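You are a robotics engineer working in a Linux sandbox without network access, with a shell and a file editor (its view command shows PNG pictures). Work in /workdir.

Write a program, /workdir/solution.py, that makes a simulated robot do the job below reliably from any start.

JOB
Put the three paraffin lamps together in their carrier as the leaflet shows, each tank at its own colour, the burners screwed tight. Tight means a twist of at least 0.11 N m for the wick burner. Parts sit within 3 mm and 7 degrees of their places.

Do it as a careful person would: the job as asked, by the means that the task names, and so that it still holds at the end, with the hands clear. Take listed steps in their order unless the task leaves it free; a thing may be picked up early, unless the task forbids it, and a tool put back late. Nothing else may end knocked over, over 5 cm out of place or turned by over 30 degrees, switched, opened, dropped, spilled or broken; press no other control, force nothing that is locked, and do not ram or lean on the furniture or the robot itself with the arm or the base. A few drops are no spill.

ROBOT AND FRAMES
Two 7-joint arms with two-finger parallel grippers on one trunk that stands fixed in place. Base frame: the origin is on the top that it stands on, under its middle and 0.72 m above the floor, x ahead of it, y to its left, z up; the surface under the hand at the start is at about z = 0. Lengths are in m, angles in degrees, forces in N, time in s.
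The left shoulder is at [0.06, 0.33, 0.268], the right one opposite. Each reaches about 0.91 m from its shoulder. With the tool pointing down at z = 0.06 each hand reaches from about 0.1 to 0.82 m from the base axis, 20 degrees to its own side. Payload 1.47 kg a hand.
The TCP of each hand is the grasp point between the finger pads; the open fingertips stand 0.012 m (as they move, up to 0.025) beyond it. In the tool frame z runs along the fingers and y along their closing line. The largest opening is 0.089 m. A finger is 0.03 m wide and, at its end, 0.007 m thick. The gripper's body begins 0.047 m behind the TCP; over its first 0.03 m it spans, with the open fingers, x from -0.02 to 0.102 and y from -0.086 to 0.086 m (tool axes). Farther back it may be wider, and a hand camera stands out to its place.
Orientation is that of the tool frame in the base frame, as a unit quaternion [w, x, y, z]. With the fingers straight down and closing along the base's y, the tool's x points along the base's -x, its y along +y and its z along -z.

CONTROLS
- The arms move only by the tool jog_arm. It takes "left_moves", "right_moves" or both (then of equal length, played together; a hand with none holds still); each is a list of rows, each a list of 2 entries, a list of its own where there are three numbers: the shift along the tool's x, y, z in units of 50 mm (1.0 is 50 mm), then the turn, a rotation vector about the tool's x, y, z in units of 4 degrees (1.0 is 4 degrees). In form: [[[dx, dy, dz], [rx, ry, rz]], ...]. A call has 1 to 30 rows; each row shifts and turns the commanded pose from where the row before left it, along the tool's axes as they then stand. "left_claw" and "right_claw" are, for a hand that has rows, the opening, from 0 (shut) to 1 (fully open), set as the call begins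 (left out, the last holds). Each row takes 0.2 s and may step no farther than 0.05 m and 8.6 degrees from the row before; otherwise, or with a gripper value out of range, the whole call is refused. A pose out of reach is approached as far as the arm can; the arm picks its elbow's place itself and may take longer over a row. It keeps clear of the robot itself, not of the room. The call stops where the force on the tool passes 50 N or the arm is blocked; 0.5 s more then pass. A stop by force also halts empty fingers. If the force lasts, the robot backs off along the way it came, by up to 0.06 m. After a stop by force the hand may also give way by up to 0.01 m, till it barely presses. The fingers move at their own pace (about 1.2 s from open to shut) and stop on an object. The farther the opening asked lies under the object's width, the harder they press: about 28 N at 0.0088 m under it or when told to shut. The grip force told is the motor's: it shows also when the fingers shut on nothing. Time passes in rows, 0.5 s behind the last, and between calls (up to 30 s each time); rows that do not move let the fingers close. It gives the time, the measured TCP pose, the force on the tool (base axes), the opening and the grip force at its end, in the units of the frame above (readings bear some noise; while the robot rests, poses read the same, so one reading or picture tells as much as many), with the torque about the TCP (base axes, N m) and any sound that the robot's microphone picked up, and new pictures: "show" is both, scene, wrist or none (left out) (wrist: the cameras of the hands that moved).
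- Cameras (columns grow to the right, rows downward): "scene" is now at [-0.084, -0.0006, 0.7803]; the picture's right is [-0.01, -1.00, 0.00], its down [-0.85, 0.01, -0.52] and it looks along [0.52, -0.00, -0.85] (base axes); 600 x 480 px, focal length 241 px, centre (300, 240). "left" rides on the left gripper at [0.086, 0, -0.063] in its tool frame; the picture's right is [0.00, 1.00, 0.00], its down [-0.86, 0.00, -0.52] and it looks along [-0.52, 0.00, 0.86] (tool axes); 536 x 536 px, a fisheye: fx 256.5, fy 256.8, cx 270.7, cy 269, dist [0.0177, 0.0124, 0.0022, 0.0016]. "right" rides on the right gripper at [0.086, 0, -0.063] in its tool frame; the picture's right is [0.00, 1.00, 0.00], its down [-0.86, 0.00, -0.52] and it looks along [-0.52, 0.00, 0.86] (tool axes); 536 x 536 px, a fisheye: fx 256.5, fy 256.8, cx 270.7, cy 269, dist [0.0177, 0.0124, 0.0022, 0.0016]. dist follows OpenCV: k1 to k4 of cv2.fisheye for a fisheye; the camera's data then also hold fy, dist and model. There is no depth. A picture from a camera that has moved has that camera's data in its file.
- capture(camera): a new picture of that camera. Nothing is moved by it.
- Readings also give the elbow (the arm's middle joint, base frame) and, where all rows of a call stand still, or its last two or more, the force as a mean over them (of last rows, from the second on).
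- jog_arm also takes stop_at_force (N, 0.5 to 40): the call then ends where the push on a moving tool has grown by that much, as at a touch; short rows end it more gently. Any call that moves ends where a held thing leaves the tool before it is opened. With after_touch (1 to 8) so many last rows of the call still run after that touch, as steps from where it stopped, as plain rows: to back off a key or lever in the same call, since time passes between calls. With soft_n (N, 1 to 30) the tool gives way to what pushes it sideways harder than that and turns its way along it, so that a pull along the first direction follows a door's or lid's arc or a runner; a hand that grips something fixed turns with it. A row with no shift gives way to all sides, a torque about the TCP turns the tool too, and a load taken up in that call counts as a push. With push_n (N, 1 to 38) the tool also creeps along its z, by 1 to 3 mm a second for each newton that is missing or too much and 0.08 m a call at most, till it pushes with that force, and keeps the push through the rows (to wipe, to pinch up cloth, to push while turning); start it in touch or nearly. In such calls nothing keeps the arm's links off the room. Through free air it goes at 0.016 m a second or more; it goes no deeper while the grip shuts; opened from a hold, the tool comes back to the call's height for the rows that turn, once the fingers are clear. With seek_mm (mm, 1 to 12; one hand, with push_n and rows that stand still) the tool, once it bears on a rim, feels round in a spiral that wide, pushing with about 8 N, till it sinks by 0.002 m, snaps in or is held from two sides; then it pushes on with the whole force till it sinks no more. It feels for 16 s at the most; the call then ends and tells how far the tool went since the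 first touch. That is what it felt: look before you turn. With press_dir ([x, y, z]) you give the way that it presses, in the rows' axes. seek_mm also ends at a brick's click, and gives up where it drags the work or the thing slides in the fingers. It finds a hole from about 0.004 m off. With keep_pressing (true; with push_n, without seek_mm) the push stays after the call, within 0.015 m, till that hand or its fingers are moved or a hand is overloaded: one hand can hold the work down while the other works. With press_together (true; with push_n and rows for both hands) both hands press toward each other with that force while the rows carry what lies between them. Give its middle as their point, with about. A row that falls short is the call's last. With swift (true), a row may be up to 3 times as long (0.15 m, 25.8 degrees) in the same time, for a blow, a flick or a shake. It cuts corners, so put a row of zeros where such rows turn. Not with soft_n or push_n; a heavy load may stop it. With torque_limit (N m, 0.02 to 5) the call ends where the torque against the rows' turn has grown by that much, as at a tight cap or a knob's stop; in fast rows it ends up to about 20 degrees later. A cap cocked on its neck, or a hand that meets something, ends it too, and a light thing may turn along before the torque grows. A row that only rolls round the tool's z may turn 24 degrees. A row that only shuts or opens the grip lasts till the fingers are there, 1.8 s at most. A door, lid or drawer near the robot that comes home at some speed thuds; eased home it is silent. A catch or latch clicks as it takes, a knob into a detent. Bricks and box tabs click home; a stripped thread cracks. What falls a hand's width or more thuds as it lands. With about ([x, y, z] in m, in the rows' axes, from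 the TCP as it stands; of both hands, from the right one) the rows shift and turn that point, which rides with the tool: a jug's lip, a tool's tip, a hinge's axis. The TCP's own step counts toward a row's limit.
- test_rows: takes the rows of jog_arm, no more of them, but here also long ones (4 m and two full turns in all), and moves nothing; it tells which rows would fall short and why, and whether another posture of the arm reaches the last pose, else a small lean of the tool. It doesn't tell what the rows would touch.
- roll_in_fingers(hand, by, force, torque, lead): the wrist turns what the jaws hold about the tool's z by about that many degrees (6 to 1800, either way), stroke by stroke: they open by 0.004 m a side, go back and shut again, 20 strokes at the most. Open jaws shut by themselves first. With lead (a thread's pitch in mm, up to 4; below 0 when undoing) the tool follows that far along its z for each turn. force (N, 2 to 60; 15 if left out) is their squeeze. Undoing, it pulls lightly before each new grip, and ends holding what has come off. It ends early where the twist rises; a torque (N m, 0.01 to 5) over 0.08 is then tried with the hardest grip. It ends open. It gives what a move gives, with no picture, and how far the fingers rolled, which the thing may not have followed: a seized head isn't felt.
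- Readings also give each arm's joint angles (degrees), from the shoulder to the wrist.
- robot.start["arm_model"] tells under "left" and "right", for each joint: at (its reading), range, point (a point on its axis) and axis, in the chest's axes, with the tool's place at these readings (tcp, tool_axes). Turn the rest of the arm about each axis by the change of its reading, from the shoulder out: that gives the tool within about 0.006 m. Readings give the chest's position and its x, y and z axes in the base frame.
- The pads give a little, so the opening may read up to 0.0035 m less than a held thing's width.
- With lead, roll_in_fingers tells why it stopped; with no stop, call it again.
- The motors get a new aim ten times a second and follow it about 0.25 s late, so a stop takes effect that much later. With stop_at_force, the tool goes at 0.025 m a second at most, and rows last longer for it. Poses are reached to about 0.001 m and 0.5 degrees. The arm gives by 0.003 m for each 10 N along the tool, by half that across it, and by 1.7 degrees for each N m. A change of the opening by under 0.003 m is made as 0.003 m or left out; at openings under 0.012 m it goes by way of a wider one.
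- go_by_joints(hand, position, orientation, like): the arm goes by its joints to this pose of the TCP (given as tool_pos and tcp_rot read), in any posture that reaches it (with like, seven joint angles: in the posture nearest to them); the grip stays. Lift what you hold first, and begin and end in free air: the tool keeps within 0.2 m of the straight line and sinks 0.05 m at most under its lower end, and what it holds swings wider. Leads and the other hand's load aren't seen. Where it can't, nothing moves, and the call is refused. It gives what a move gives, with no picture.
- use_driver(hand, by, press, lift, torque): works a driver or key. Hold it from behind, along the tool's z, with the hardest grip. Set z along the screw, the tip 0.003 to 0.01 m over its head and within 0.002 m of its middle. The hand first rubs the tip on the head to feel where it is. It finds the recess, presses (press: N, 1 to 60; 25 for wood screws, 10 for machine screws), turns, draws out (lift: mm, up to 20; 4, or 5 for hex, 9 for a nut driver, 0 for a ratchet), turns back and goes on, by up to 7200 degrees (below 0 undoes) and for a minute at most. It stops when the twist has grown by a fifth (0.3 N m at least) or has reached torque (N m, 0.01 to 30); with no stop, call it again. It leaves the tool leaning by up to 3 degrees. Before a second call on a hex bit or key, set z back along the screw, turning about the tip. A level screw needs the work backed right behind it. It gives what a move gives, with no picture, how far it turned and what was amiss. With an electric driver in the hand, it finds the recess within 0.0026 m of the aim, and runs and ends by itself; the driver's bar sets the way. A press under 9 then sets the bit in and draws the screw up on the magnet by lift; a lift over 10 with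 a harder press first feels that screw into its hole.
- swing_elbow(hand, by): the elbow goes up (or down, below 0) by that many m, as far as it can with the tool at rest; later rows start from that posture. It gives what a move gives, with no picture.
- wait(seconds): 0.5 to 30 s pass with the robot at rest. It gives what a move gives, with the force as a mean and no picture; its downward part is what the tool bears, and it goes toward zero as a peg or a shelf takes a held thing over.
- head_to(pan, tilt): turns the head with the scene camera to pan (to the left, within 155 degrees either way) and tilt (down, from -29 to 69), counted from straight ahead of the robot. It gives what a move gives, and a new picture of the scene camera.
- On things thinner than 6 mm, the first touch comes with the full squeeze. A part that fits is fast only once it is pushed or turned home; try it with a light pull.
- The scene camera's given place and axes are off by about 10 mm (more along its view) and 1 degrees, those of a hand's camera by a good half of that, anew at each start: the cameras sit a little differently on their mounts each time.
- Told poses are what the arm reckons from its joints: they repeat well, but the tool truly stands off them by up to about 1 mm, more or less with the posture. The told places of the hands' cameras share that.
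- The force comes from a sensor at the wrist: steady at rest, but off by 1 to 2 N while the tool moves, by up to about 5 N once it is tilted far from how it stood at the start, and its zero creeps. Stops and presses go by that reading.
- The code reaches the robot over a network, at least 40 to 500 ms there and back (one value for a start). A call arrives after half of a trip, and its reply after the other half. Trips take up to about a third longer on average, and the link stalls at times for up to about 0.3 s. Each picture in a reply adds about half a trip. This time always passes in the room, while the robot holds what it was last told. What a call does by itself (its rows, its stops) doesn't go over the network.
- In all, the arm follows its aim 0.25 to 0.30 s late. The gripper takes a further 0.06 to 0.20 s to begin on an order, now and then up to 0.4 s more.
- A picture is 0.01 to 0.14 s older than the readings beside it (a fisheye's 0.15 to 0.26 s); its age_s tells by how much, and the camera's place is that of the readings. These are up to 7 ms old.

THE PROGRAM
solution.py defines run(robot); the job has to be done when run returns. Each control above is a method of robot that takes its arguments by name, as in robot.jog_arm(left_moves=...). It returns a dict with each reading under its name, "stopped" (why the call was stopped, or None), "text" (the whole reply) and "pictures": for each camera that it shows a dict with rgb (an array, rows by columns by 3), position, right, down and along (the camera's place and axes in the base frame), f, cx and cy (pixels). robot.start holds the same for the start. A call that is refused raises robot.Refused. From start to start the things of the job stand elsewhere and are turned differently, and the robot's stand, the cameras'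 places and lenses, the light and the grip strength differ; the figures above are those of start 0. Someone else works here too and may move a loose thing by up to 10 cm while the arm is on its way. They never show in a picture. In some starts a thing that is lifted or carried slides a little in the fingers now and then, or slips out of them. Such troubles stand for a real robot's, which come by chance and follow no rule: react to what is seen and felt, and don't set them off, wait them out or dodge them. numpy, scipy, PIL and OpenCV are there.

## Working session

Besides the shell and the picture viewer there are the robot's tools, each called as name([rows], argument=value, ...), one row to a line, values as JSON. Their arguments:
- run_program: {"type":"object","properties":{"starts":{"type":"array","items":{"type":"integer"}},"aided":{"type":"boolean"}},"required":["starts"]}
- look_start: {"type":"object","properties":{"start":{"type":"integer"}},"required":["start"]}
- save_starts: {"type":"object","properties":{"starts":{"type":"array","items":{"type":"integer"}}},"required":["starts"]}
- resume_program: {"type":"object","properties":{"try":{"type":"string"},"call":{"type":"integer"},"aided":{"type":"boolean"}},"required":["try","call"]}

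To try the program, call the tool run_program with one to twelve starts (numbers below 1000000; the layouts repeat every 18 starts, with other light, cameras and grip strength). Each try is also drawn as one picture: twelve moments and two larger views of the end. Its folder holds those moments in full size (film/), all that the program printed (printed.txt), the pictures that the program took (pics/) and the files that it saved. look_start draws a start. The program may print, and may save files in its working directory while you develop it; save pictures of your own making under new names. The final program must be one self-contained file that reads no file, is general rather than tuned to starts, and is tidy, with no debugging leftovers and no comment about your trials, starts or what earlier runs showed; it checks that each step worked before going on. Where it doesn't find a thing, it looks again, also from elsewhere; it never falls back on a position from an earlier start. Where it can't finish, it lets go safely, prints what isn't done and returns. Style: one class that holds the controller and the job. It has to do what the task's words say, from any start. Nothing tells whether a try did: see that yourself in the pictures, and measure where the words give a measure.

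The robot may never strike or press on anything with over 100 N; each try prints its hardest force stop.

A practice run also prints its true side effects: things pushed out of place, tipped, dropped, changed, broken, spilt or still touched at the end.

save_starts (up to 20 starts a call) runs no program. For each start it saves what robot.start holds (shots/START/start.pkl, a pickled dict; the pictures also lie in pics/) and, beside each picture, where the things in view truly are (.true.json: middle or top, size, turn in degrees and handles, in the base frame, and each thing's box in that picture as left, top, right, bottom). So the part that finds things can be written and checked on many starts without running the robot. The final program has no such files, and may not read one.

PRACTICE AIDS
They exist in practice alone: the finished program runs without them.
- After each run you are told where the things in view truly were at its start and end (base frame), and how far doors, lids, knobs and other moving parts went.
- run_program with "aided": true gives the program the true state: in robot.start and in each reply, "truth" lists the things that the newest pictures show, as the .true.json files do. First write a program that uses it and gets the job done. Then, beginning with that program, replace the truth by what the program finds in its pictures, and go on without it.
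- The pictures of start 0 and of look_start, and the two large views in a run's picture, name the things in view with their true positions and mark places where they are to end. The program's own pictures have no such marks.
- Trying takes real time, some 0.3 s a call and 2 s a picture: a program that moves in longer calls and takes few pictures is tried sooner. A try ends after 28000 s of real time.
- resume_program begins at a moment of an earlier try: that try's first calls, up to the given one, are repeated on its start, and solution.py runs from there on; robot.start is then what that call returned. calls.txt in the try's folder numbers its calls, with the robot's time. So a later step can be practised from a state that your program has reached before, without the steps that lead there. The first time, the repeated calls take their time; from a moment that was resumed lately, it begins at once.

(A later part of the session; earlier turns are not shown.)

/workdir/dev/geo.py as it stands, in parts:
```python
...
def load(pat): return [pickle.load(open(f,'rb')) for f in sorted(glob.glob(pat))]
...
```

run_program(starts=[216,217,218,219,220,221,222,223,224,225,226,227])

```text
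start 216: the program ran to its end; ended at 1093 s after 416 calls; force stops 0; side effects: none; picture: runs/029_start216/film.png
truly, at the start (base frame, m): lamp carrier middle [0.26, 0.015, 0.026], turned -90.0 degrees; red lamp tank middle [0.314, 0.414, 0.031], turned -92.0 degrees; flame dome middle [0.192, -0.513, 0.013], turned -21.0 degrees; glass chimney middle [0.58, -0.29, 0.048], turned 160.0 degrees; reflector middle [0.211, -0.387, 0.055], turned -90.0 degrees; green lamp tank middle [0.462, 0.446, 0.028], turned -31.0 degrees; flame dome middle [0.433, -0.49, 0.013], turned 162.0 degrees; glass chimney middle [0.3, -0.303, 0.056], turned -90.0 degrees; reflector middle [0.299, -0.387, 0.055], turned -90.0 degrees; blue lamp tank middle [0.182, 0.399, 0.031], turned 72.0 degrees; flame dome middle [0.311, -0.483, 0.013], turned 126.0 degrees; glass chimney middle [0.388, -0.303, 0.056], turned -90.0 degrees; reflector middle [0.387, -0.387, 0.055], turned -90.0 degrees; wick burner middle [0.221, 0.318, 0.041], turned -92.0 degrees; wick burner middle [0.305, 0.252, 0.019], turned 115.0 degrees; wick burner middle [0.403, 0.367, 0.024], turned 145.0 degrees
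truly, at the end (base frame, m): lamp carrier middle [0.26, 0.015, 0.026], turned -90.0 degrees; red lamp tank middle [0.261, 0.111, 0.037], turned -89.0 degrees; flame dome middle [0.254, -0.082, 0.084], turned 77.0 degrees; glass chimney middle [0.254, -0.083, 0.119], turned -140.0 degrees; reflector middle [0.289, 0.112, 0.083], turned 91.0 degrees; green lamp tank middle [0.261, 0.015, 0.037], turned -89.0 degrees; flame dome middle [0.255, 0.016, 0.084], turned -118.0 degrees; glass chimney middle [0.256, 0.016, 0.119], turned -30.0 degrees; reflector middle [0.288, 0.016, 0.083], turned -90.0 degrees; blue lamp tank middle [0.26, -0.082, 0.037], turned -90.0 degrees; flame dome middle [0.256, 0.111, 0.084], turned -133.0 degrees; glass chimney middle [0.256, 0.111, 0.119], turned -30.0 degrees; reflector middle [0.288, -0.081, 0.083], turned -90.0 degrees; wick burner middle [0.255, -0.082, 0.063], turned -152.0 degrees; wick burner middle [0.256, 0.015, 0.063], turned 1.0 degrees; wick burner middle [0.256, 0.111, 0.063], turned 111.0 degrees
The three lamps are put together.

start 217: the program ran to its end; ended at 1147 s after 400 calls; force stops 0; side effects: none; picture: runs/029_start217/film.png
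truly, at the start (base frame, m): lamp carrier middle [0.31, -0.035, 0.026], turned -90.0 degrees; red lamp tank middle [0.491, 0.471, 0.023], turned -101.0 degrees; flame dome middle [0.599, -0.293, 0.013], turned 150.0 degrees; glass chimney middle [0.426, -0.341, 0.056], turned 165.0 degrees; reflector middle [0.261, -0.437, 0.055], turned -90.0 degrees; green lamp tank middle [0.488, 0.362, 0.029], turned 29.0 degrees; flame dome middle [0.162, -0.457, 0.013], turned 163.0 degrees; glass chimney middle [0.35, -0.353, 0.056], turned -90.0 degrees; reflector middle [0.349, -0.437, 0.055], turned -90.0 degrees; blue lamp tank middle [0.24, 0.33, 0.031], turned -28.0 degrees; flame dome middle [0.173, -0.355, 0.013], turned 162.0 degrees; glass chimney middle [0.27, -0.568, 0.048], turned 150.0 degrees; reflector middle [0.437, -0.437, 0.055], turned -90.0 degrees; wick burner middle [0.262, 0.243, 0.041], turned -90.0 degrees; wick burner middle [0.341, 0.293, 0.024], turned 66.0 degrees; wick burner middle [0.491, 0.232, 0.019], turned -129.0 degrees
truly, at the end (base frame, m): lamp carrier middle [0.309, -0.035, 0.026], turned -90.0 degrees; red lamp tank middle [0.311, 0.061, 0.037], turned -89.0 degrees; flame dome middle [0.306, -0.131, 0.084], turned -148.0 degrees; glass chimney middle [0.306, 0.061, 0.119], turned -133.0 degrees; reflector middle [0.337, 0.062, 0.083], turned -89.0 degrees; green lamp tank middle [0.311, -0.035, 0.037], turned -89.0 degrees; flame dome middle [0.305, -0.034, 0.084], turned -60.0 degrees; glass chimney middle [0.305, -0.035, 0.119], turned -30.0 degrees; reflector middle [0.338, -0.034, 0.083], turned -90.0 degrees; blue lamp tank middle [0.311, -0.13, 0.037], turned -90.0 degrees; flame dome middle [0.305, 0.061, 0.084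], turned -138.0 degrees; glass chimney middle [0.307, -0.131, 0.119], turned -169.0 degrees; reflector middle [0.338, -0.13, 0.083], turned -89.0 degrees; wick burner middle [0.306, -0.13, 0.063], turned -110.0 degrees; wick burner middle [0.306, -0.035, 0.063], turned -29.0 degrees; wick burner middle [0.306, 0.061, 0.063], turned -78.0 degrees
The three lamps are put together.

start 218: the program ran to its end; ended at 1183 s after 461 calls; force stops 0; side effects: none; picture: runs/029_start218/film.png
truly, at the start (base frame, m): lamp carrier middle [0.31, 0.065, 0.026], turned -90.0 degrees; red lamp tank middle [0.413, 0.548, 0.023], turned -132.0 degrees; flame dome middle [0.244, -0.414, 0.013], turned -11.0 degrees; glass chimney middle [0.442, -0.263, 0.056], turned -33.0 degrees; reflector middle [0.261, -0.337, 0.055], turned -90.0 degrees; green lamp tank middle [0.599, 0.485, 0.023], turned -67.0 degrees; flame dome middle [0.326, -0.127, 0.013], turned -41.0 degrees; glass chimney middle [0.35, -0.253, 0.056], turned -90.0 degrees; reflector middle [0.349, -0.337, 0.055], turned -90.0 degrees; blue lamp tank middle [0.288, 0.487, 0.031], turned 176.0 degrees; flame dome middle [0.4, 0.014, 0.013], turned 66.0 degrees; glass chimney middle [0.178, -0.327, 0.048], turned 64.0 degrees; reflector middle [0.437, -0.337, 0.055], turned -90.0 degrees; wick burner middle [0.262, 0.343, 0.041], turned -90.0 degrees; wick burner middle [0.389, 0.4, 0.024], turned 141.0 degrees; wick burner middle [0.505, 0.386, 0.016], turned 75.0 degrees
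truly, at the end (base frame, m): lamp carrier middle [0.31, 0.065, 0.026], turned -90.0 degrees; red lamp tank middle [0.312, 0.161, 0.037], turned -89.0 degrees; flame dome middle [0.306, -0.03, 0.084], turned 127.0 degrees; glass chimney middle [0.306, -0.03, 0.119], turned 6.0 degrees; reflector middle [0.338, 0.161, 0.083], turned -90.0 degrees; green lamp tank middle [0.311, 0.065, 0.037], turned -89.0 degrees; flame dome middle [0.305, 0.065, 0.084], turned -23.0 degrees; glass chimney middle [0.306, 0.162, 0.119], turned -11.0 degrees; reflector middle [0.339, 0.065, 0.083], turned -89.0 degrees; blue lamp tank middle [0.311, -0.031, 0.037], turned -89.0 degrees; flame dome middle [0.306, 0.16, 0.084], turned 65.0 degrees; glass chimney middle [0.306, 0.065, 0.119], turned 104.0 degrees; reflector middle [0.337, -0.03, 0.083], turned -89.0 degrees; wick burner middle [0.306, -0.031, 0.063], turned -106.0 degrees; wick burner middle [0.306, 0.065, 0.063], turned -11.0 degrees; wick burner middle [0.306, 0.161, 0.063], turned -50.0 degrees
The three lamps are put together.

start 219: the program ran to its end; ended at 1113 s after 379 calls; force stops 0; side effects: none; picture: runs/029_start219/film.png
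truly, at the start (base frame, m): lamp carrier middle [0.26, 0.115, 0.026], turned -90.0 degrees; red lamp tank middle [0.322, 0.581, 0.027], turned -26.0 degrees; flame dome middle [0.349, 0.038, 0.013], turned 172.0 degrees; glass chimney middle [0.056, -0.22, 0.048], turned 139.0 degrees; reflector middle [0.211, -0.287, 0.055], turned -90.0 degrees; green lamp tank middle [0.449, 0.572, 0.029], turned 43.0 degrees; flame dome middle [0.465, -0.335, 0.013], turned 154.0 degrees; glass chimney middle [0.3, -0.203, 0.056], turned -90.0 degrees; reflector middle [0.299, -0.287, 0.055], turned -90.0 degrees; blue lamp tank middle [0.206, 0.567, 0.029], turned 103.0 degrees; flame dome middle [0.344, -0.068, 0.013], turned 166.0 degrees; glass chimney middle [0.455, -0.404, 0.048], turned 34.0 degrees; reflector middle [0.387, -0.287, 0.055], turned -90.0 degrees; wick burner middle [0.234, 0.4, 0.041], turned -89.0 degrees; wick burner middle [0.322, 0.401, 0.041], turned -89.0 degrees; wick burner middle [0.492, 0.401, 0.016], turned 54.0 degrees
truly, at the end (base frame, m): lamp carrier middle [0.26, 0.115, 0.026], turned -90.0 degrees; red lamp tank middle [0.262, 0.211, 0.037], turned -89.0 degrees; flame dome middle [0.256, 0.211, 0.084], turned 172.0 degrees; glass chimney middle [0.256, 0.115, 0.119], turned 98.0 degrees; reflector middle [0.288, 0.211, 0.083], turned 91.0 degrees; green lamp tank middle [0.261, 0.116, 0.037], turned -90.0 degrees; flame dome middle [0.255, 0.019, 0.084], turned -146.0 degrees; glass chimney middle [0.257, 0.211, 0.119], turned -9.0 degrees; reflector middle [0.288, 0.116, 0.083], turned -90.0 degrees; blue lamp tank middle [0.261, 0.019, 0.037], turned -89.0 degrees; flame dome middle [0.256, 0.116, 0.084], turned -174.0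 degrees; glass chimney middle [0.255, 0.019, 0.119], turned 116.0 degrees; reflector middle [0.286, 0.02, 0.083], turned -90.0 degrees; wick burner middle [0.255, 0.019, 0.063], turned -126.0 degrees; wick burner middle [0.256, 0.116, 0.063], turned -148.0 degrees; wick burner middle [0.256, 0.211, 0.063], turned 32.0 degrees
The three lamps are put together.

start 220: the program ran to its end; ended at 1203 s after 424 calls; force stops 0; side effects: none; picture: runs/029_start220/film.png
truly, at the start (base frame, m): lamp carrier middle [0.26, 0.015, 0.026], turned -90.0 degrees; red lamp tank middle [0.325, 0.41, 0.031], turned -92.0 degrees; flame dome middle [0.195, -0.538, 0.013], turned -89.0 degrees; glass chimney middle [0.212, -0.303, 0.056], turned -90.0 degrees; reflector middle [0.211, -0.387, 0.055], turned -90.0 degrees; green lamp tank middle [0.45, 0.398, 0.031], turned 17.0 degrees; flame dome middle [0.569, -0.3, 0.013], turned 16.0 degrees; glass chimney middle [0.3, -0.303, 0.056], turned -90.0 degrees; reflector middle [0.299, -0.387, 0.055], turned -90.0 degrees; blue lamp tank middle [0.246, 0.418, 0.031], turned -168.0 degrees; flame dome middle [0.359, -0.075, 0.013], turned -20.0 degrees; glass chimney middle [0.499, -0.481, 0.048], turned 0.0 degrees; reflector middle [0.387, -0.387, 0.055], turned -90.0 degrees; wick burner middle [0.233, 0.314, 0.041], turned -92.0 degrees; wick burner middle [0.321, 0.311, 0.041], turned -92.0 degrees; wick burner middle [0.348, 0.224, 0.016], turned 109.0 degrees
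truly, at the end (base frame, m): lamp carrier middle [0.26, 0.015, 0.026], turned -90.0 degrees; red lamp tank middle [0.262, 0.111, 0.037], turned -89.0 degrees; flame dome middle [0.256, -0.082, 0.084], turned 10.0 degrees; glass chimney middle [0.257, 0.112, 0.119], turned -10.0 degrees; reflector middle [0.289, 0.112, 0.083], turned 90.0 degrees; green lamp tank middle [0.261, 0.015, 0.037], turned -90.0 degrees; flame dome middle [0.256, 0.014, 0.084], turned 76.0 degrees; glass chimney middle [0.256, 0.015, 0.119], turned -30.0 degrees; reflector middle [0.289, 0.015, 0.083], turned -90.0 degrees; blue lamp tank middle [0.261, -0.081, 0.037], turned -90.0 degrees; flame dome middle [0.256, 0.112, 0.084], turned -20.0 degrees; glass chimney middle [0.256, -0.081, 0.119], turned 80.0 degrees; reflector middle [0.289, -0.081, 0.083], turned -90.0 degrees; wick burner middle [0.256, -0.081, 0.063], turned -111.0 degrees; wick burner middle [0.255, 0.015, 0.063], turned -151.0 degrees; wick burner middle [0.257, 0.111, 0.063], turned -23.0 degrees
The three lamps are put together.

start 221: the program ran to its end; ended at 1533 s after 683 calls; force stops 0; side effects: none; picture: runs/029_start221/film.png
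truly, at the start (base frame, m): lamp carrier middle [0.26, 0.115, 0.026], turned -90.0 degrees; red lamp tank middle [0.285, 0.5, 0.031], turned -91.0 degrees; flame dome middle [0.288, -0.075, 0.013], turned -10.0 degrees; glass chimney middle [0.217, -0.381, 0.048], turned -69.0 degrees; reflector middle [0.211, -0.287, 0.055], turned -90.0 degrees; green lamp tank middle [0.397, 0.488, 0.031], turned -20.0 degrees; flame dome middle [0.2, -0.206, 0.021], turned 47.0 degrees; glass chimney middle [0.3, -0.203, 0.056], turned -90.0 degrees; reflector middle [0.299, -0.287, 0.055], turned -90.0 degrees; blue lamp tank middle [0.176, 0.523, 0.031], turned 143.0 degrees; flame dome middle [0.523, -0.222, 0.013], turned 97.0 degrees; glass chimney middle [0.551, -0.317, 0.048], turned -43.0 degrees; reflector middle [0.387, -0.287, 0.055], turned -90.0 degrees; wick burner middle [0.194, 0.402, 0.041], turned -91.0 degrees; wick burner middle [0.325, 0.341, 0.019], turned 103.0 degrees; wick burner middle [0.37, 0.399, 0.041], turned -91.0 degrees
truly, at the end (base frame, m): lamp carrier middle [0.26, 0.115, 0.026], turned -90.0 degrees; red lamp tank middle [0.262, 0.211, 0.037], turned -91.0 degrees; glass chimney middle [0.255, 0.019, 0.119], turned 31.0 degrees; reflector middle [0.286, 0.018, 0.083], turned 90.0 degrees; green lamp tank middle [0.261, 0.114, 0.037], turned -90.0 degrees; flame dome middle [0.255, 0.114, 0.084], turned 64.0 degrees; glass chimney middle [0.256, 0.21, 0.119], turned -10.0 degrees; blue lamp tank middle [0.261, 0.018, 0.037], turned -90.0 degrees; flame dome middle [0.255, 0.019, 0.084], turned 151.0 degrees; glass chimney middle [0.255, 0.114, 0.119], turned 17.0 degrees; reflector middle [0.289, 0.114, 0.083], turned -90.0 degrees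; wick burner middle [0.256, 0.114, 0.063], turned -151.0 degrees; wick burner middle [0.256, 0.018, 0.063], turned -168.0 degrees; left curtain middle [0.84, -0.435, 0.698], slid to 0.4809 (shut 0.0, open 0.566)
truly, parts that move: left curtain slides from 0 (shut) to 566 (open) mm: 480.9 at the start, 480.9 to 480.9 on the way, 480.9 at the end
The three lamps are put together.

start 222: the program ran to its end; ended at 1220 s after 493 calls; force stops 0; side effects: none; picture: runs/029_start222/film.png
truly, at the start (base frame, m): lamp carrier middle [0.26, -0.085, 0.026], turned -90.0 degrees; red lamp tank middle [0.315, 0.325, 0.031], turned -92.0 degrees; flame dome middle [0.201, -0.644, 0.013], turned -40.0 degrees; glass chimney middle [0.119, -0.618, 0.048], turned -169.0 degrees; reflector middle [0.211, -0.487, 0.055], turned -90.0 degrees; green lamp tank middle [0.457, 0.313, 0.028], turned -26.0 degrees; flame dome middle [0.466, -0.598, 0.013], turned -36.0 degrees; glass chimney middle [0.3, -0.403, 0.056], turned -90.0 degrees; reflector middle [0.299, -0.487, 0.055], turned -90.0 degrees; blue lamp tank middle [0.227, 0.328, 0.031], turned -92.0 degrees; flame dome middle [0.349, -0.208, 0.013], turned 168.0 degrees; glass chimney middle [0.567, -0.443, 0.048], turned 47.0 degrees; reflector middle [0.387, -0.487, 0.055], turned -90.0 degrees; wick burner middle [0.223, 0.228, 0.041], turned -92.0 degrees; wick burner middle [0.372, 0.113, 0.016], turned 11.0 degrees; wick burner middle [0.399, 0.222, 0.041], turned -92.0 degrees
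truly, at the end (base frame, m): lamp carrier middle [0.26, -0.085, 0.026], turned -90.0 degrees; red lamp tank middle [0.262, 0.01, 0.037], turned -90.0 degrees; flame dome middle [0.256, -0.181, 0.084], turned 56.0 degrees; glass chimney middle [0.257, -0.18, 0.119], turned -21.0 degrees; reflector middle [0.289, -0.179, 0.083], turned -90.0 degrees; green lamp tank middle [0.261, -0.085, 0.037], turned -88.0 degrees; flame dome middle [0.255, -0.085, 0.084], turned 46.0 degrees; glass chimney middle [0.257, 0.011, 0.119], turned 9.0 degrees; reflector middle [0.29, 0.011, 0.083], turned 90.0 degrees; blue lamp tank middle [0.261, -0.181, 0.037], turned -89.0 degrees; flame dome middle [0.257, 0.011, 0.084], turned -161.0 degrees; glass chimney middle [0.256, -0.084, 0.119], turned 108.0 degrees; reflector middle [0.288, -0.084, 0.083], turned -90.0 degrees; wick burner middle [0.256, -0.085, 0.063], turned -70.0 degrees; wick burner middle [0.257, 0.01, 0.063], turned 75.0 degrees; wick burner middle [0.256, -0.181, 0.063], turned -150.0 degrees
The three lamps are put together.

start 223: the program ran to its end; ended at 1017 s after 383 calls; force stops 0; side effects: none; picture: runs/029_start223/film.png
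truly, at the start (base frame, m): lamp carrier middle [0.31, -0.085, 0.026], turned -90.0 degrees; red lamp tank middle [0.387, 0.425, 0.023], turned -20.0 degrees; flame dome middle [0.357, -0.582, 0.013], turned 3.0 degrees; glass chimney middle [0.147, -0.593, 0.048], turned 3.0 degrees; reflector middle [0.261, -0.487, 0.055], turned -90.0 degrees; green lamp tank middle [0.492, 0.35, 0.029], turned 144.0 degrees; flame dome middle [0.437, -0.4, 0.021], turned -130.0 degrees; glass chimney middle [0.35, -0.403, 0.056], turned -90.0 degrees; reflector middle [0.349, -0.487, 0.055], turned -90.0 degrees; blue lamp tank middle [0.284, 0.336, 0.031], turned -170.0 degrees; flame dome middle [0.395, -0.285, 0.013], turned 83.0 degrees; glass chimney middle [0.628, -0.537, 0.048], turned 27.0 degrees; reflector middle [0.437, -0.487, 0.055], turned -90.0 degrees; wick burner middle [0.262, 0.193, 0.041], turned -90.0 degrees; wick burner middle [0.35, 0.193, 0.041], turned -90.0 degrees; wick burner middle [0.507, 0.138, 0.016], turned -32.0 degrees
truly, at the end (base frame, m): lamp carrier middle [0.31, -0.085, 0.026], turned -90.0 degrees; red lamp tank middle [0.31, 0.012, 0.037], turned -90.0 degrees; flame dome middle [0.306, -0.18, 0.084], turned 82.0 degrees; glass chimney middle [0.307, -0.18, 0.119], turned 103.0 degrees; reflector middle [0.337, 0.012, 0.083], turned -90.0 degrees; green lamp tank middle [0.31, -0.085, 0.037], turned -90.0 degrees; flame dome middle [0.305, -0.084, 0.084], turned -69.0 degrees; glass chimney middle [0.305, 0.012, 0.119], turned -28.0 degrees; reflector middle [0.338, -0.085, 0.083], turned -90.0 degrees; blue lamp tank middle [0.311, -0.181, 0.037], turned -89.0 degrees; flame dome middle [0.305, 0.012, 0.084], turned 123.0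 degrees; glass chimney middle [0.304, -0.085, 0.119], turned 88.0 degrees; reflector middle [0.339, -0.18, 0.083], turned -90.0 degrees; wick burner middle [0.306, -0.181, 0.063], turned -127.0 degrees; wick burner middle [0.305, -0.085, 0.063], turned -128.0 degrees; wick burner middle [0.305, 0.012, 0.063], turned 13.0 degrees
The three lamps are put together.

start 224: the program ran to its end; ended at 989 s after 369 calls; force stops 0; side effects: none; picture: runs/029_start224/film.png
truly, at the start (base frame, m): lamp carrier middle [0.26, -0.035, 0.026], turned -90.0 degrees; red lamp tank middle [0.301, 0.343, 0.031], turned -90.0 degrees; flame dome middle [0.2, -0.548, 0.013], turned -79.0 degrees; glass chimney middle [0.532, -0.401, 0.048], turned 100.0 degrees; reflector middle [0.211, -0.437, 0.055], turned -90.0 degrees; green lamp tank middle [0.452, 0.343, 0.027], turned -108.0 degrees; flame dome middle [0.338, -0.284, 0.021], turned 57.0 degrees; glass chimney middle [0.3, -0.353, 0.056], turned -90.0 degrees; reflector middle [0.299, -0.437, 0.055], turned -90.0 degrees; blue lamp tank middle [0.209, 0.39, 0.031], turned 92.0 degrees; flame dome middle [0.134, -0.459, 0.013], turned 67.0 degrees; glass chimney middle [0.53, -0.327, 0.048], turned 112.0 degrees; reflector middle [0.387, -0.437, 0.055], turned -90.0 degrees; wick burner middle [0.184, 0.293, 0.024], turned 33.0 degrees; wick burner middle [0.329, 0.133, 0.016], turned -170.0 degrees; wick burner middle [0.388, 0.243, 0.041], turned -90.0 degrees
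truly, at the end (base frame, m): lamp carrier middle [0.26, -0.035, 0.026], turned -91.0 degrees; red lamp tank middle [0.262, 0.061, 0.037], turned -90.0 degrees; flame dome middle [0.255, -0.034, 0.084], turned 20.0 degrees; glass chimney middle [0.256, -0.13, 0.119], turned 140.0 degrees; reflector middle [0.288, 0.062, 0.083], turned 90.0 degrees; green lamp tank middle [0.261, -0.035, 0.037], turned -89.0 degrees; flame dome middle [0.256, 0.061, 0.084], turned 116.0 degrees; glass chimney middle [0.256, 0.062, 0.119], turned -10.0 degrees; reflector middle [0.287, -0.034, 0.083], turned -90.0 degrees; blue lamp tank middle [0.26, -0.131, 0.037], turned -89.0 degrees; flame dome middle [0.255, -0.13, 0.084], turned -135.0 degrees; glass chimney middle [0.255, -0.035, 0.119], turned 172.0 degrees; reflector middle [0.287, -0.13, 0.083], turned -90.0 degrees; wick burner middle [0.257, 0.061, 0.063], turned -172.0 degrees; wick burner middle [0.256, -0.035, 0.063], turned 12.0 degrees; wick burner middle [0.255, -0.131, 0.063], turned -145.0 degrees
The three lamps are put together.

start 225: the program ran to its end; ended at 954 s after 356 calls; force stops 0; side effects: none; picture: runs/029_start225/film.png
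truly, at the start (base frame, m): lamp carrier middle [0.31, -0.035, 0.026], turned -90.0 degrees; red lamp tank middle [0.352, 0.383, 0.031], turned -81.0 degrees; flame dome middle [0.564, -0.388, 0.013], turned 49.0 degrees; glass chimney middle [0.378, -0.234, 0.048], turned -48.0 degrees; reflector middle [0.261, -0.437, 0.055], turned -90.0 degrees; green lamp tank middle [0.502, 0.416, 0.026], turned -75.0 degrees; flame dome middle [0.195, -0.408, 0.013], turned 103.0 degrees; glass chimney middle [0.35, -0.353, 0.056], turned -90.0 degrees; reflector middle [0.349, -0.437, 0.055], turned -90.0 degrees; blue lamp tank middle [0.239, 0.372, 0.031], turned -54.0 degrees; flame dome middle [0.399, 0.015, 0.013], turned -117.0 degrees; glass chimney middle [0.26, -0.524, 0.048], turned -169.0 degrees; reflector middle [0.437, -0.437, 0.055], turned -90.0 degrees; wick burner middle [0.278, 0.27, 0.041], turned -81.0 degrees; wick burner middle [0.425, 0.179, 0.016], turned -104.0 degrees; wick burner middle [0.498, 0.277, 0.019], turned -116.0 degrees
truly, at the end (base frame, m): lamp carrier middle [0.31, -0.035, 0.026], turned -90.0 degrees; red lamp tank middle [0.311, 0.061, 0.037], turned -89.0 degrees; flame dome middle [0.306, 0.061, 0.084], turned 127.0 degrees; glass chimney middle [0.306, 0.062, 0.119], turned -7.0 degrees; reflector middle [0.338, -0.13, 0.083], turned -90.0 degrees; green lamp tank middle [0.311, -0.035, 0.037], turned -89.0 degrees; flame dome middle [0.306, -0.034, 0.084], turned -178.0 degrees; glass chimney middle [0.305, -0.035, 0.119], turned -30.0 degrees; reflector middle [0.338, -0.034, 0.083], turned -90.0 degrees; blue lamp tank middle [0.311, -0.131, 0.037], turned -89.0 degrees; flame dome middle [0.306, -0.131, 0.084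], turned -137.0 degrees; glass chimney middle [0.307, -0.13, 0.119], turned -96.0 degrees; reflector middle [0.338, 0.062, 0.083], turned -91.0 degrees; wick burner middle [0.306, -0.131, 0.063], turned -119.0 degrees; wick burner middle [0.306, -0.035, 0.063], turned -42.0 degrees; wick burner middle [0.306, 0.061, 0.063], turned -28.0 degrees
The three lamps are put together.

start 226: the program ran to its end; ended at 1122 s after 428 calls; force stops 0; side effects: none; picture: runs/029_start226/film.png
truly, at the start (base frame, m): lamp carrier middle [0.31, 0.015, 0.026], turned -90.0 degrees; red lamp tank middle [0.374, 0.43, 0.031], turned -121.0 degrees; flame dome middle [0.41, -0.133, 0.013], turned 73.0 degrees; glass chimney middle [0.131, -0.491, 0.048], turned 144.0 degrees; reflector middle [0.261, -0.387, 0.055], turned -90.0 degrees; green lamp tank middle [0.461, 0.416, 0.031], turned -172.0 degrees; flame dome middle [0.571, -0.239, 0.013], turned 138.0 degrees; glass chimney middle [0.35, -0.303, 0.056], turned -90.0 degrees; reflector middle [0.349, -0.387, 0.055], turned -90.0 degrees; blue lamp tank middle [0.249, 0.466, 0.03], turned -125.0 degrees; flame dome middle [0.32, -0.476, 0.013], turned 169.0 degrees; glass chimney middle [0.426, -0.288, 0.056], turned 178.0 degrees; reflector middle [0.437, -0.387, 0.055], turned -90.0 degrees; wick burner middle [0.264, 0.305, 0.041], turned -89.0 degrees; wick burner middle [0.379, 0.256, 0.02], turned -25.0 degrees; wick burner middle [0.509, 0.382, 0.016], turned -157.0 degrees
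truly, at the end (base frame, m): lamp carrier middle [0.309, 0.015, 0.026], turned -91.0 degrees; red lamp tank middle [0.311, 0.111, 0.037], turned -90.0 degrees; flame dome middle [0.306, 0.111, 0.084], turned 92.0 degrees; glass chimney middle [0.304, -0.082, 0.119], turned 162.0 degrees; reflector middle [0.339, 0.112, 0.083], turned -90.0 degrees; green lamp tank middle [0.31, 0.015, 0.037], turned -89.0 degrees; flame dome middle [0.304, -0.081, 0.084], turned 179.0 degrees; glass chimney middle [0.305, 0.016, 0.119], turned -30.0 degrees; reflector middle [0.338, 0.016, 0.083], turned -90.0 degrees; blue lamp tank middle [0.31, -0.081, 0.037], turned -90.0 degrees; flame dome middle [0.306, 0.015, 0.084], turned -111.0 degrees; glass chimney middle [0.306, 0.111, 0.119], turned -123.0 degrees; reflector middle [0.337, -0.082, 0.083], turned -90.0 degrees; wick burner middle [0.304, -0.081, 0.063], turned -104.0 degrees; wick burner middle [0.305, 0.015, 0.063], turned 172.0 degrees; wick burner middle [0.306, 0.111, 0.063], turned 147.0 degrees
The three lamps are put together.

start 227: the program ran to its end; ended at 1107 s after 441 calls; force stops 0; side effects: none; picture: runs/029_start227/film.png
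truly, at the start (base frame, m): lamp carrier middle [0.315, -0.037, 0.026], turned -90.0 degrees; red lamp tank middle [0.355, 0.441, 0.027], turned -47.0 degrees; flame dome middle [0.453, -0.516, 0.013], turned -34.0 degrees; glass chimney middle [0.556, -0.396, 0.048], turned -73.0 degrees; reflector middle [0.261, -0.437, 0.055], turned -90.0 degrees; green lamp tank middle [0.579, 0.273, 0.023], turned -155.0 degrees; flame dome middle [0.414, -0.313, 0.021], turned 50.0 degrees; glass chimney middle [0.35, -0.353, 0.056], turned -90.0 degrees; reflector middle [0.349, -0.437, 0.055], turned -90.0 degrees; blue lamp tank middle [0.223, 0.422, 0.031], turned 158.0 degrees; flame dome middle [0.374, -0.572, 0.013], turned 164.0 degrees; glass chimney middle [0.523, -0.529, 0.048], turned 98.0 degrees; reflector middle [0.437, -0.437, 0.055], turned -90.0 degrees; wick burner middle [0.24, 0.264, 0.041], turned -93.0 degrees; wick burner middle [0.328, 0.26, 0.041], turned -93.0 degrees; wick burner middle [0.384, 0.313, 0.024], turned 127.0 degrees
truly, at the end (base frame, m): lamp carrier middle [0.315, -0.037, 0.026], turned -90.0 degrees; red lamp tank middle [0.316, 0.059, 0.037], turned -89.0 degrees; flame dome middle [0.311, -0.037, 0.084], turned 47.0 degrees; glass chimney middle [0.311, -0.037, 0.119], turned -12.0 degrees; reflector middle [0.342, 0.06, 0.083], turned -89.0 degrees; green lamp tank middle [0.316, -0.037, 0.037], turned -89.0 degrees; flame dome middle [0.311, 0.059, 0.084], turned 91.0 degrees; glass chimney middle [0.311, 0.058, 0.119], turned -29.0 degrees; reflector middle [0.341, -0.036, 0.083], turned -89.0 degrees; blue lamp tank middle [0.316, -0.133, 0.037], turned -89.0 degrees; flame dome middle [0.311, -0.133, 0.084],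 turned -116.0 degrees; glass chimney middle [0.311, -0.133, 0.119], turned 158.0 degrees; reflector middle [0.343, -0.132, 0.083], turned -89.0 degrees; wick burner middle [0.311, -0.133, 0.063], turned -130.0 degrees; wick burner middle [0.311, -0.037, 0.063], turned -121.0 degrees; wick burner middle [0.311, 0.059, 0.063], turned 15.0 degrees
The three lamps are put together.
```

```bash
cd /workdir; ls runs/029_start221 runs/029_start221/film; ls runs/029_start221/pics | tail -8; tail -30 runs/029_start221/calls.txt | cut -c1-200; cmp solution.py runs/029_start221/solution.py && echo same
```

```text
runs/029_start221:
calls.txt
film
film.png
pics
printed.txt
solution.py

runs/029_start221/film:
00_0s.png
01_37s.png
02_64s.png
03_130s.png
04_187s.png
05_240s.png
06_464s.png
07_643s.png
08_885s.png
09_1213s.png
10_1350s.png
11_1533s.png
727_right.json
727_right.png
729_right.json
729_right.png
731_right.json
731_right.png
733_right.json
733_right.png
652 1479.9 s go_by_joints
653 1482.7 s go_by_joints
654 1484.2 s go_by_joints
655 1485.1 s jog_arm
656 1487.3 s go_by_joints
657 1490.6 s go_by_joints
658 1491.9 s go_by_joints
659 1492.8 s jog_arm
660 1496.9 s jog_arm
661 1498.1 s jog_arm
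662 1500.6 s jog_arm
663 1502.5 s go_by_joints
664 1504.0 s go_by_joints
665 1506.2 s go_by_joints
666 1507.2 s go_by_joints
667 1508.9 s jog_arm
668 1510.2 s jog_arm
669 1516.1 s jog_arm
670 1517.0 s jog_arm
671 1518.2 s jog_arm
672 1519.5 s jog_arm
673 1520.3 s jog_arm
674 1521.8 s go_by_joints
675 1522.6 s jog_arm
676 1525.2 s go_by_joints
677 1526.0 s jog_arm
678 1527.9 s go_by_joints
679 1528.7 s jog_arm
680 1530.8 s go_by_joints
681 1532.7 s go_by_joints
same
```

View /workdir/runs/029_start221/film.png

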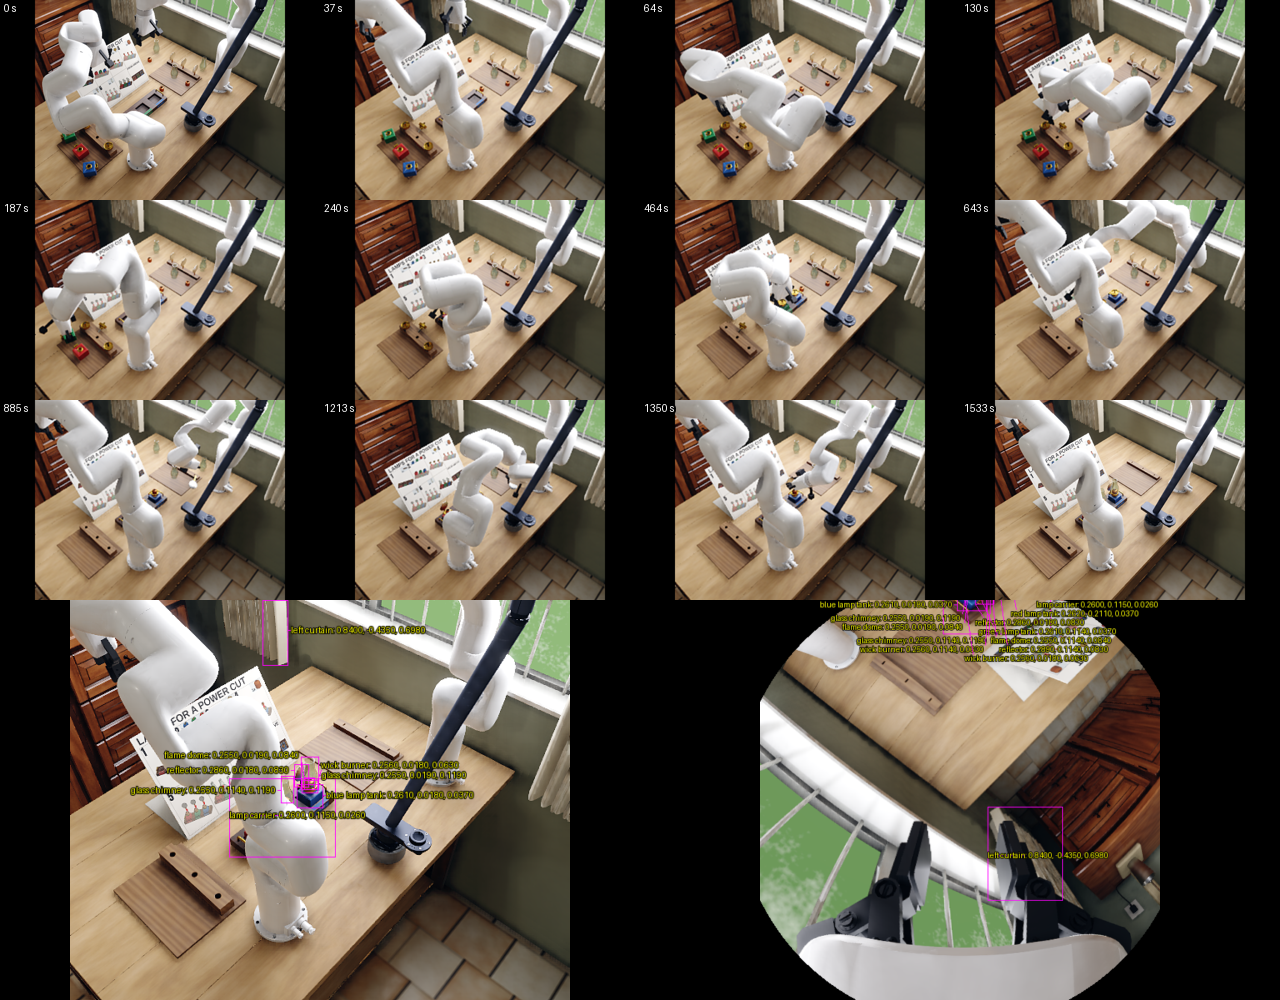

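```bash
cd /workdir; cat > dev/sheet2.py <<'E'
import sys,glob,cv2,numpy as np,os
run,a,b,size,cols=sys.argv[1],*map(int,sys.argv[2:6])
P=[p for p in sorted(glob.glob(f'/workdir/runs/{run}/pics/*.png')) if a<=int(os.path.basename(p)[:3])<=b and 'scene' not in p]
I=[]
for p in P:
    im=cv2.resize(cv2.imread(p),(size,size),interpolation=cv2.INTER_AREA); cv2.putText(im,os.path.basename(p)[:5],(2,14),0,0.5,(0,255,255),1); I.append(im)
while len(I)%cols: I.append(0*I[0])
cv2.imwrite('/workdir/view/sheet.png',np.vstack([np.hstack(I[i:i+cols]) for i in range(0,len(I),cols)])); print(len(P))
E
ls runs/029_start221/pics/*.png | wc -l; ls runs/029_start221/pics/*.png | sed 's/.*\///; s/.png//' | tr '\n' ' '; python3 dev/sheet2.py 029_start221 728 740 520 3
```

```text
161
000_left 000_right 000_scene 011_right 015_right 019_right 023_right 029_right 031_right 035_right 038_right 040_right 047_left 051_left 053_left 056_left 058_left 061_left 063_left 066_left 069_left 073_left 077_left 086_left 093_left 098_left 100_left 108_left 115_left 118_left 122_left 129_left 136_left 138_left 140_left 147_left 158_left 160_left 167_left 174_left 184_left 186_left 194_left 201_left 215_right 218_right 224_right 230_right 237_left 240_left 246_left 253_left 258_right 260_right 266_right 273_right 277_right 282_right 294_right 299_right 303_right 307_right 311_right 315_right 321_right 326_right 330_right 334_right 338_right 342_right 348_right 352_right 357_right 361_right 365_right 369_right 380_right 390_right 392_right 399_right 407_right 410_right 418_right 420_right 422_right 425_right 431_right 441_right 445_right 448_right 450_right 452_right 455_right 458_right 461_right 465_right 468_right 471_right 474_right 476_right 478_right 482_right 486_right 488_right 491_right 495_right 497_right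 500_right 503_right 506_right 509_right 512_right 514_right 524_left 527_left 530_left 532_left 539_right 545_right 553_left 557_left 565_left 569_left 572_left 574_left 581_right 583_right 590_right 595_right 598_right 603_right 606_right 609_right 616_right 621_right 623_right 628_right 635_right 642_right 644_right 646_right 648_right 654_right 660_right 662_right 664_right 669_right 671_right 680_right 686_right 689_right 691_right 698_right 704_right 708_right 712_right 721_right 727_right 729_right 731_right 733_right 3
```

View /workdir/view/sheet.png

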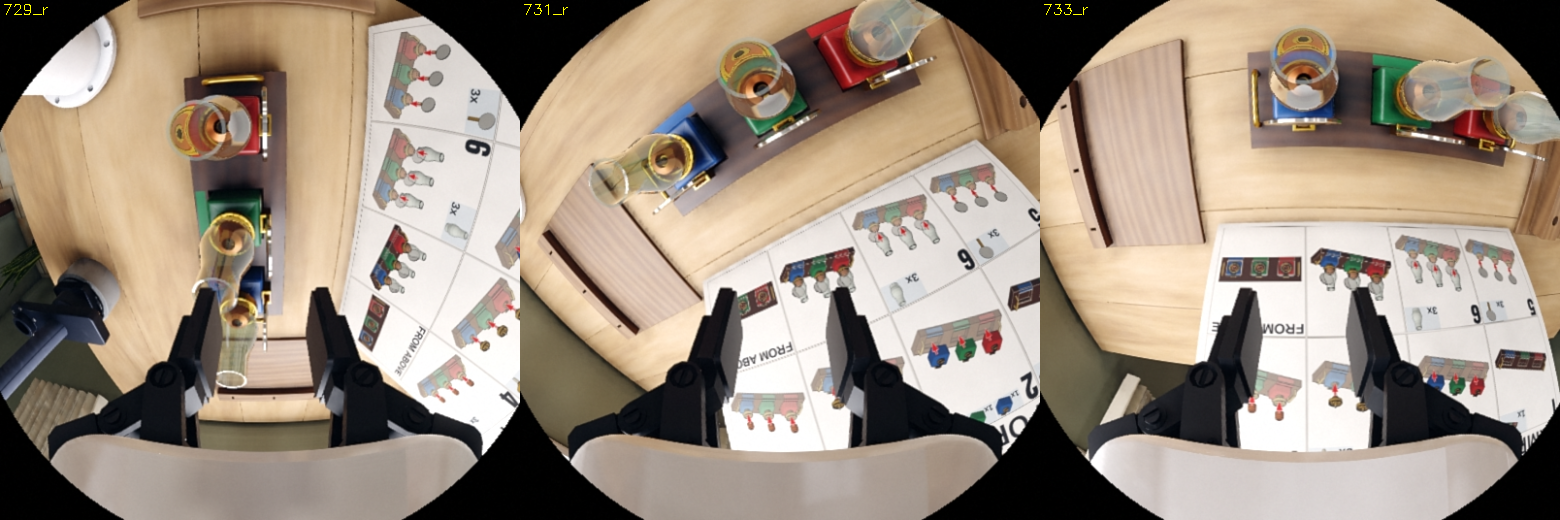

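```bash
cd /workdir; python3 dev/sheet2.py 029_start221 270 460 260 7
```

```text
39
```

View /workdir/view/sheet.png

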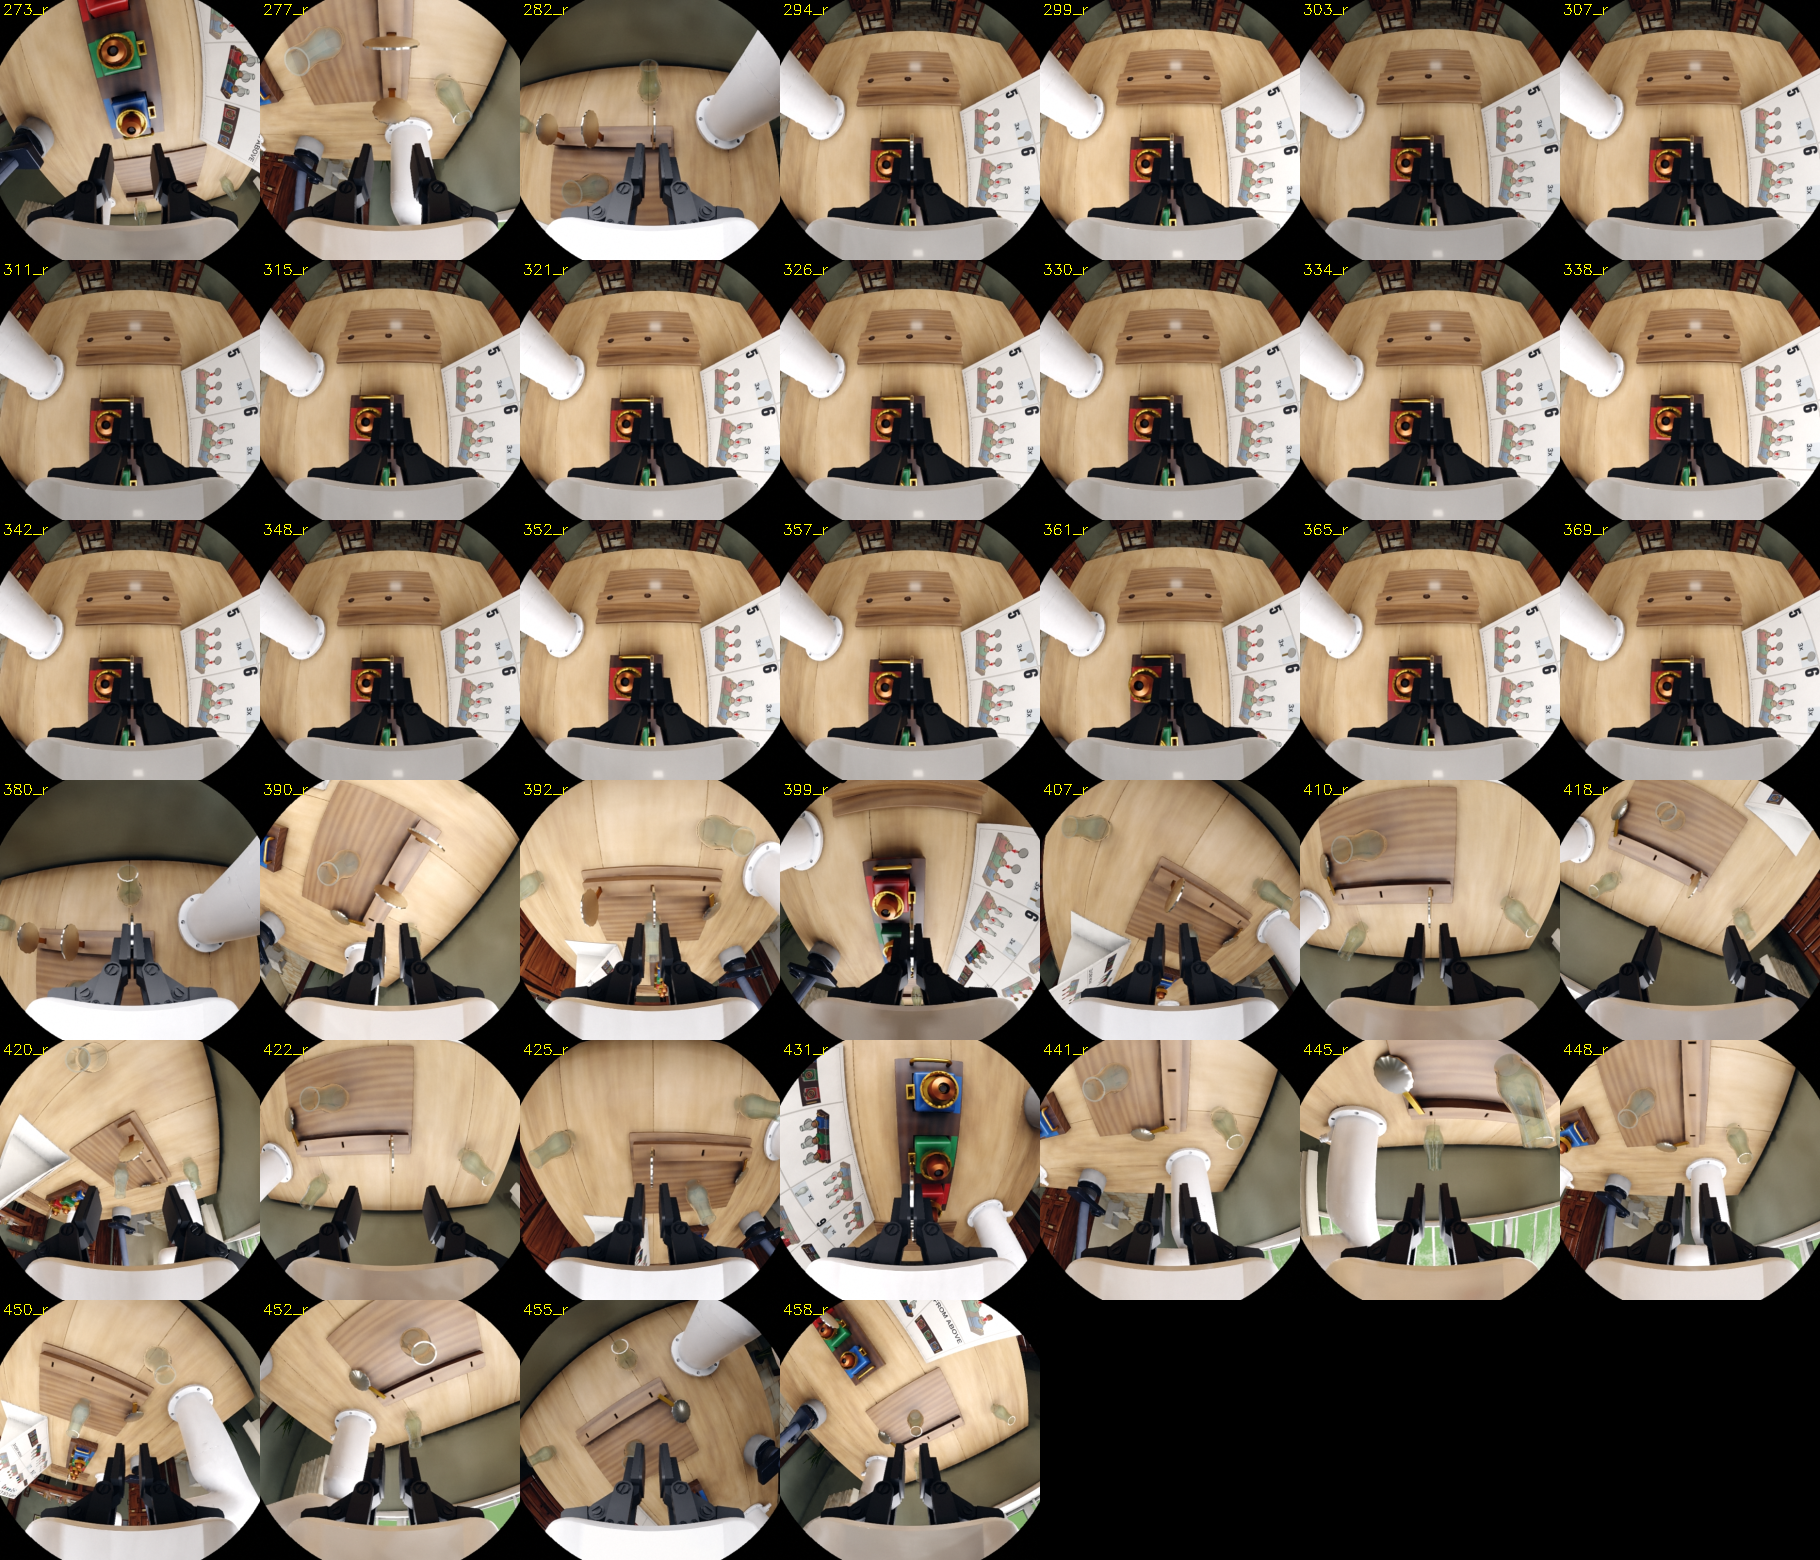

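```bash
cd /workdir; python3 - <<'E'
import cv2,numpy as np,json
I=[]
for n in (282,294,369,380,399,431):
    im=cv2.imread(f'runs/029_start221/pics/{n}_right.png')[190:480,195:345]; im=cv2.resize(im,None,fx=2,fy=2,interpolation=cv2.INTER_CUBIC); im=(255*(im/255.)**0.7).astype(np.uint8); cv2.putText(im,str(n),(2,14),0,0.5,(0,0,255),1); I.append(im)
    j=json.load(open(f'runs/029_start221/pics/{n}_right.json')); print(n,j['position'],j['along'],j['right'])
cv2.imwrite('view/z.png',np.hstack(I))
E
sed -n 250,285p runs/029_start221/calls.txt | tr '\n' ';'
```

```text
282 [0.2141, -0.2355, 0.2319] [-0.0029, -0.3242, -0.946] [-1.0, -0.0017, 0.0037]
294 [0.2885, 0.2055, 0.2584] [0.0038, 0.3236, -0.9461] [0.9999, -0.01, 0.0007]
369 [0.2869, 0.2091, 0.2533] [0.0012, 0.3214, -0.947] [0.9999, -0.0134, -0.0032]
380 [0.2084, -0.2825, 0.2421] [0.0263, -0.3181, -0.9477] [-0.9997, -0.0036, -0.0266]
399 [0.2899, 0.2972, 0.221] [-0.0062, -0.5235, -0.8521] [0.9999, -0.0109, -0.0006]
431 [0.2872, 0.0276, 0.2222] [0.0071, 0.5164, -0.8563] [-1.0, 0.0091, -0.0028]
250 747.7 s go_by_joints;251 749.6 s go_by_joints;252 751.6 s go_by_joints;253 752.9 s go_by_joints;254 754.3 s go_by_joints;255 755.2 s jog_arm;256 756.2 s jog_arm;257 757.9 s jog_arm;258 758.7 s jog_arm;259 759.6 s jog_arm;260 760.6 s jog_arm;261 764.0 s jog_arm;262 764.8 s jog_arm;263 765.7 s jog_arm;264 766.7 s jog_arm;265 770.1 s jog_arm;266 770.9 s jog_arm;267 771.8 s jog_arm;268 772.8 s jog_arm;269 776.2 s jog_arm;270 777.0 s jog_arm;271 777.9 s jog_arm;272 779.0 s jog_arm;273 782.2 s jog_arm;274 783.1 s jog_arm;275 783.9 s jog_arm;276 785.0 s jog_arm;277 788.4 s jog_arm;278 789.2 s jog_arm;279 790.5 s jog_arm;280 791.6 s go_by_joints;281 792.5 s jog_arm;282 793.5 s jog_arm;283 796.8 s jog_arm;284 797.7 s jog_arm;285 798.6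 s jog_arm;
```

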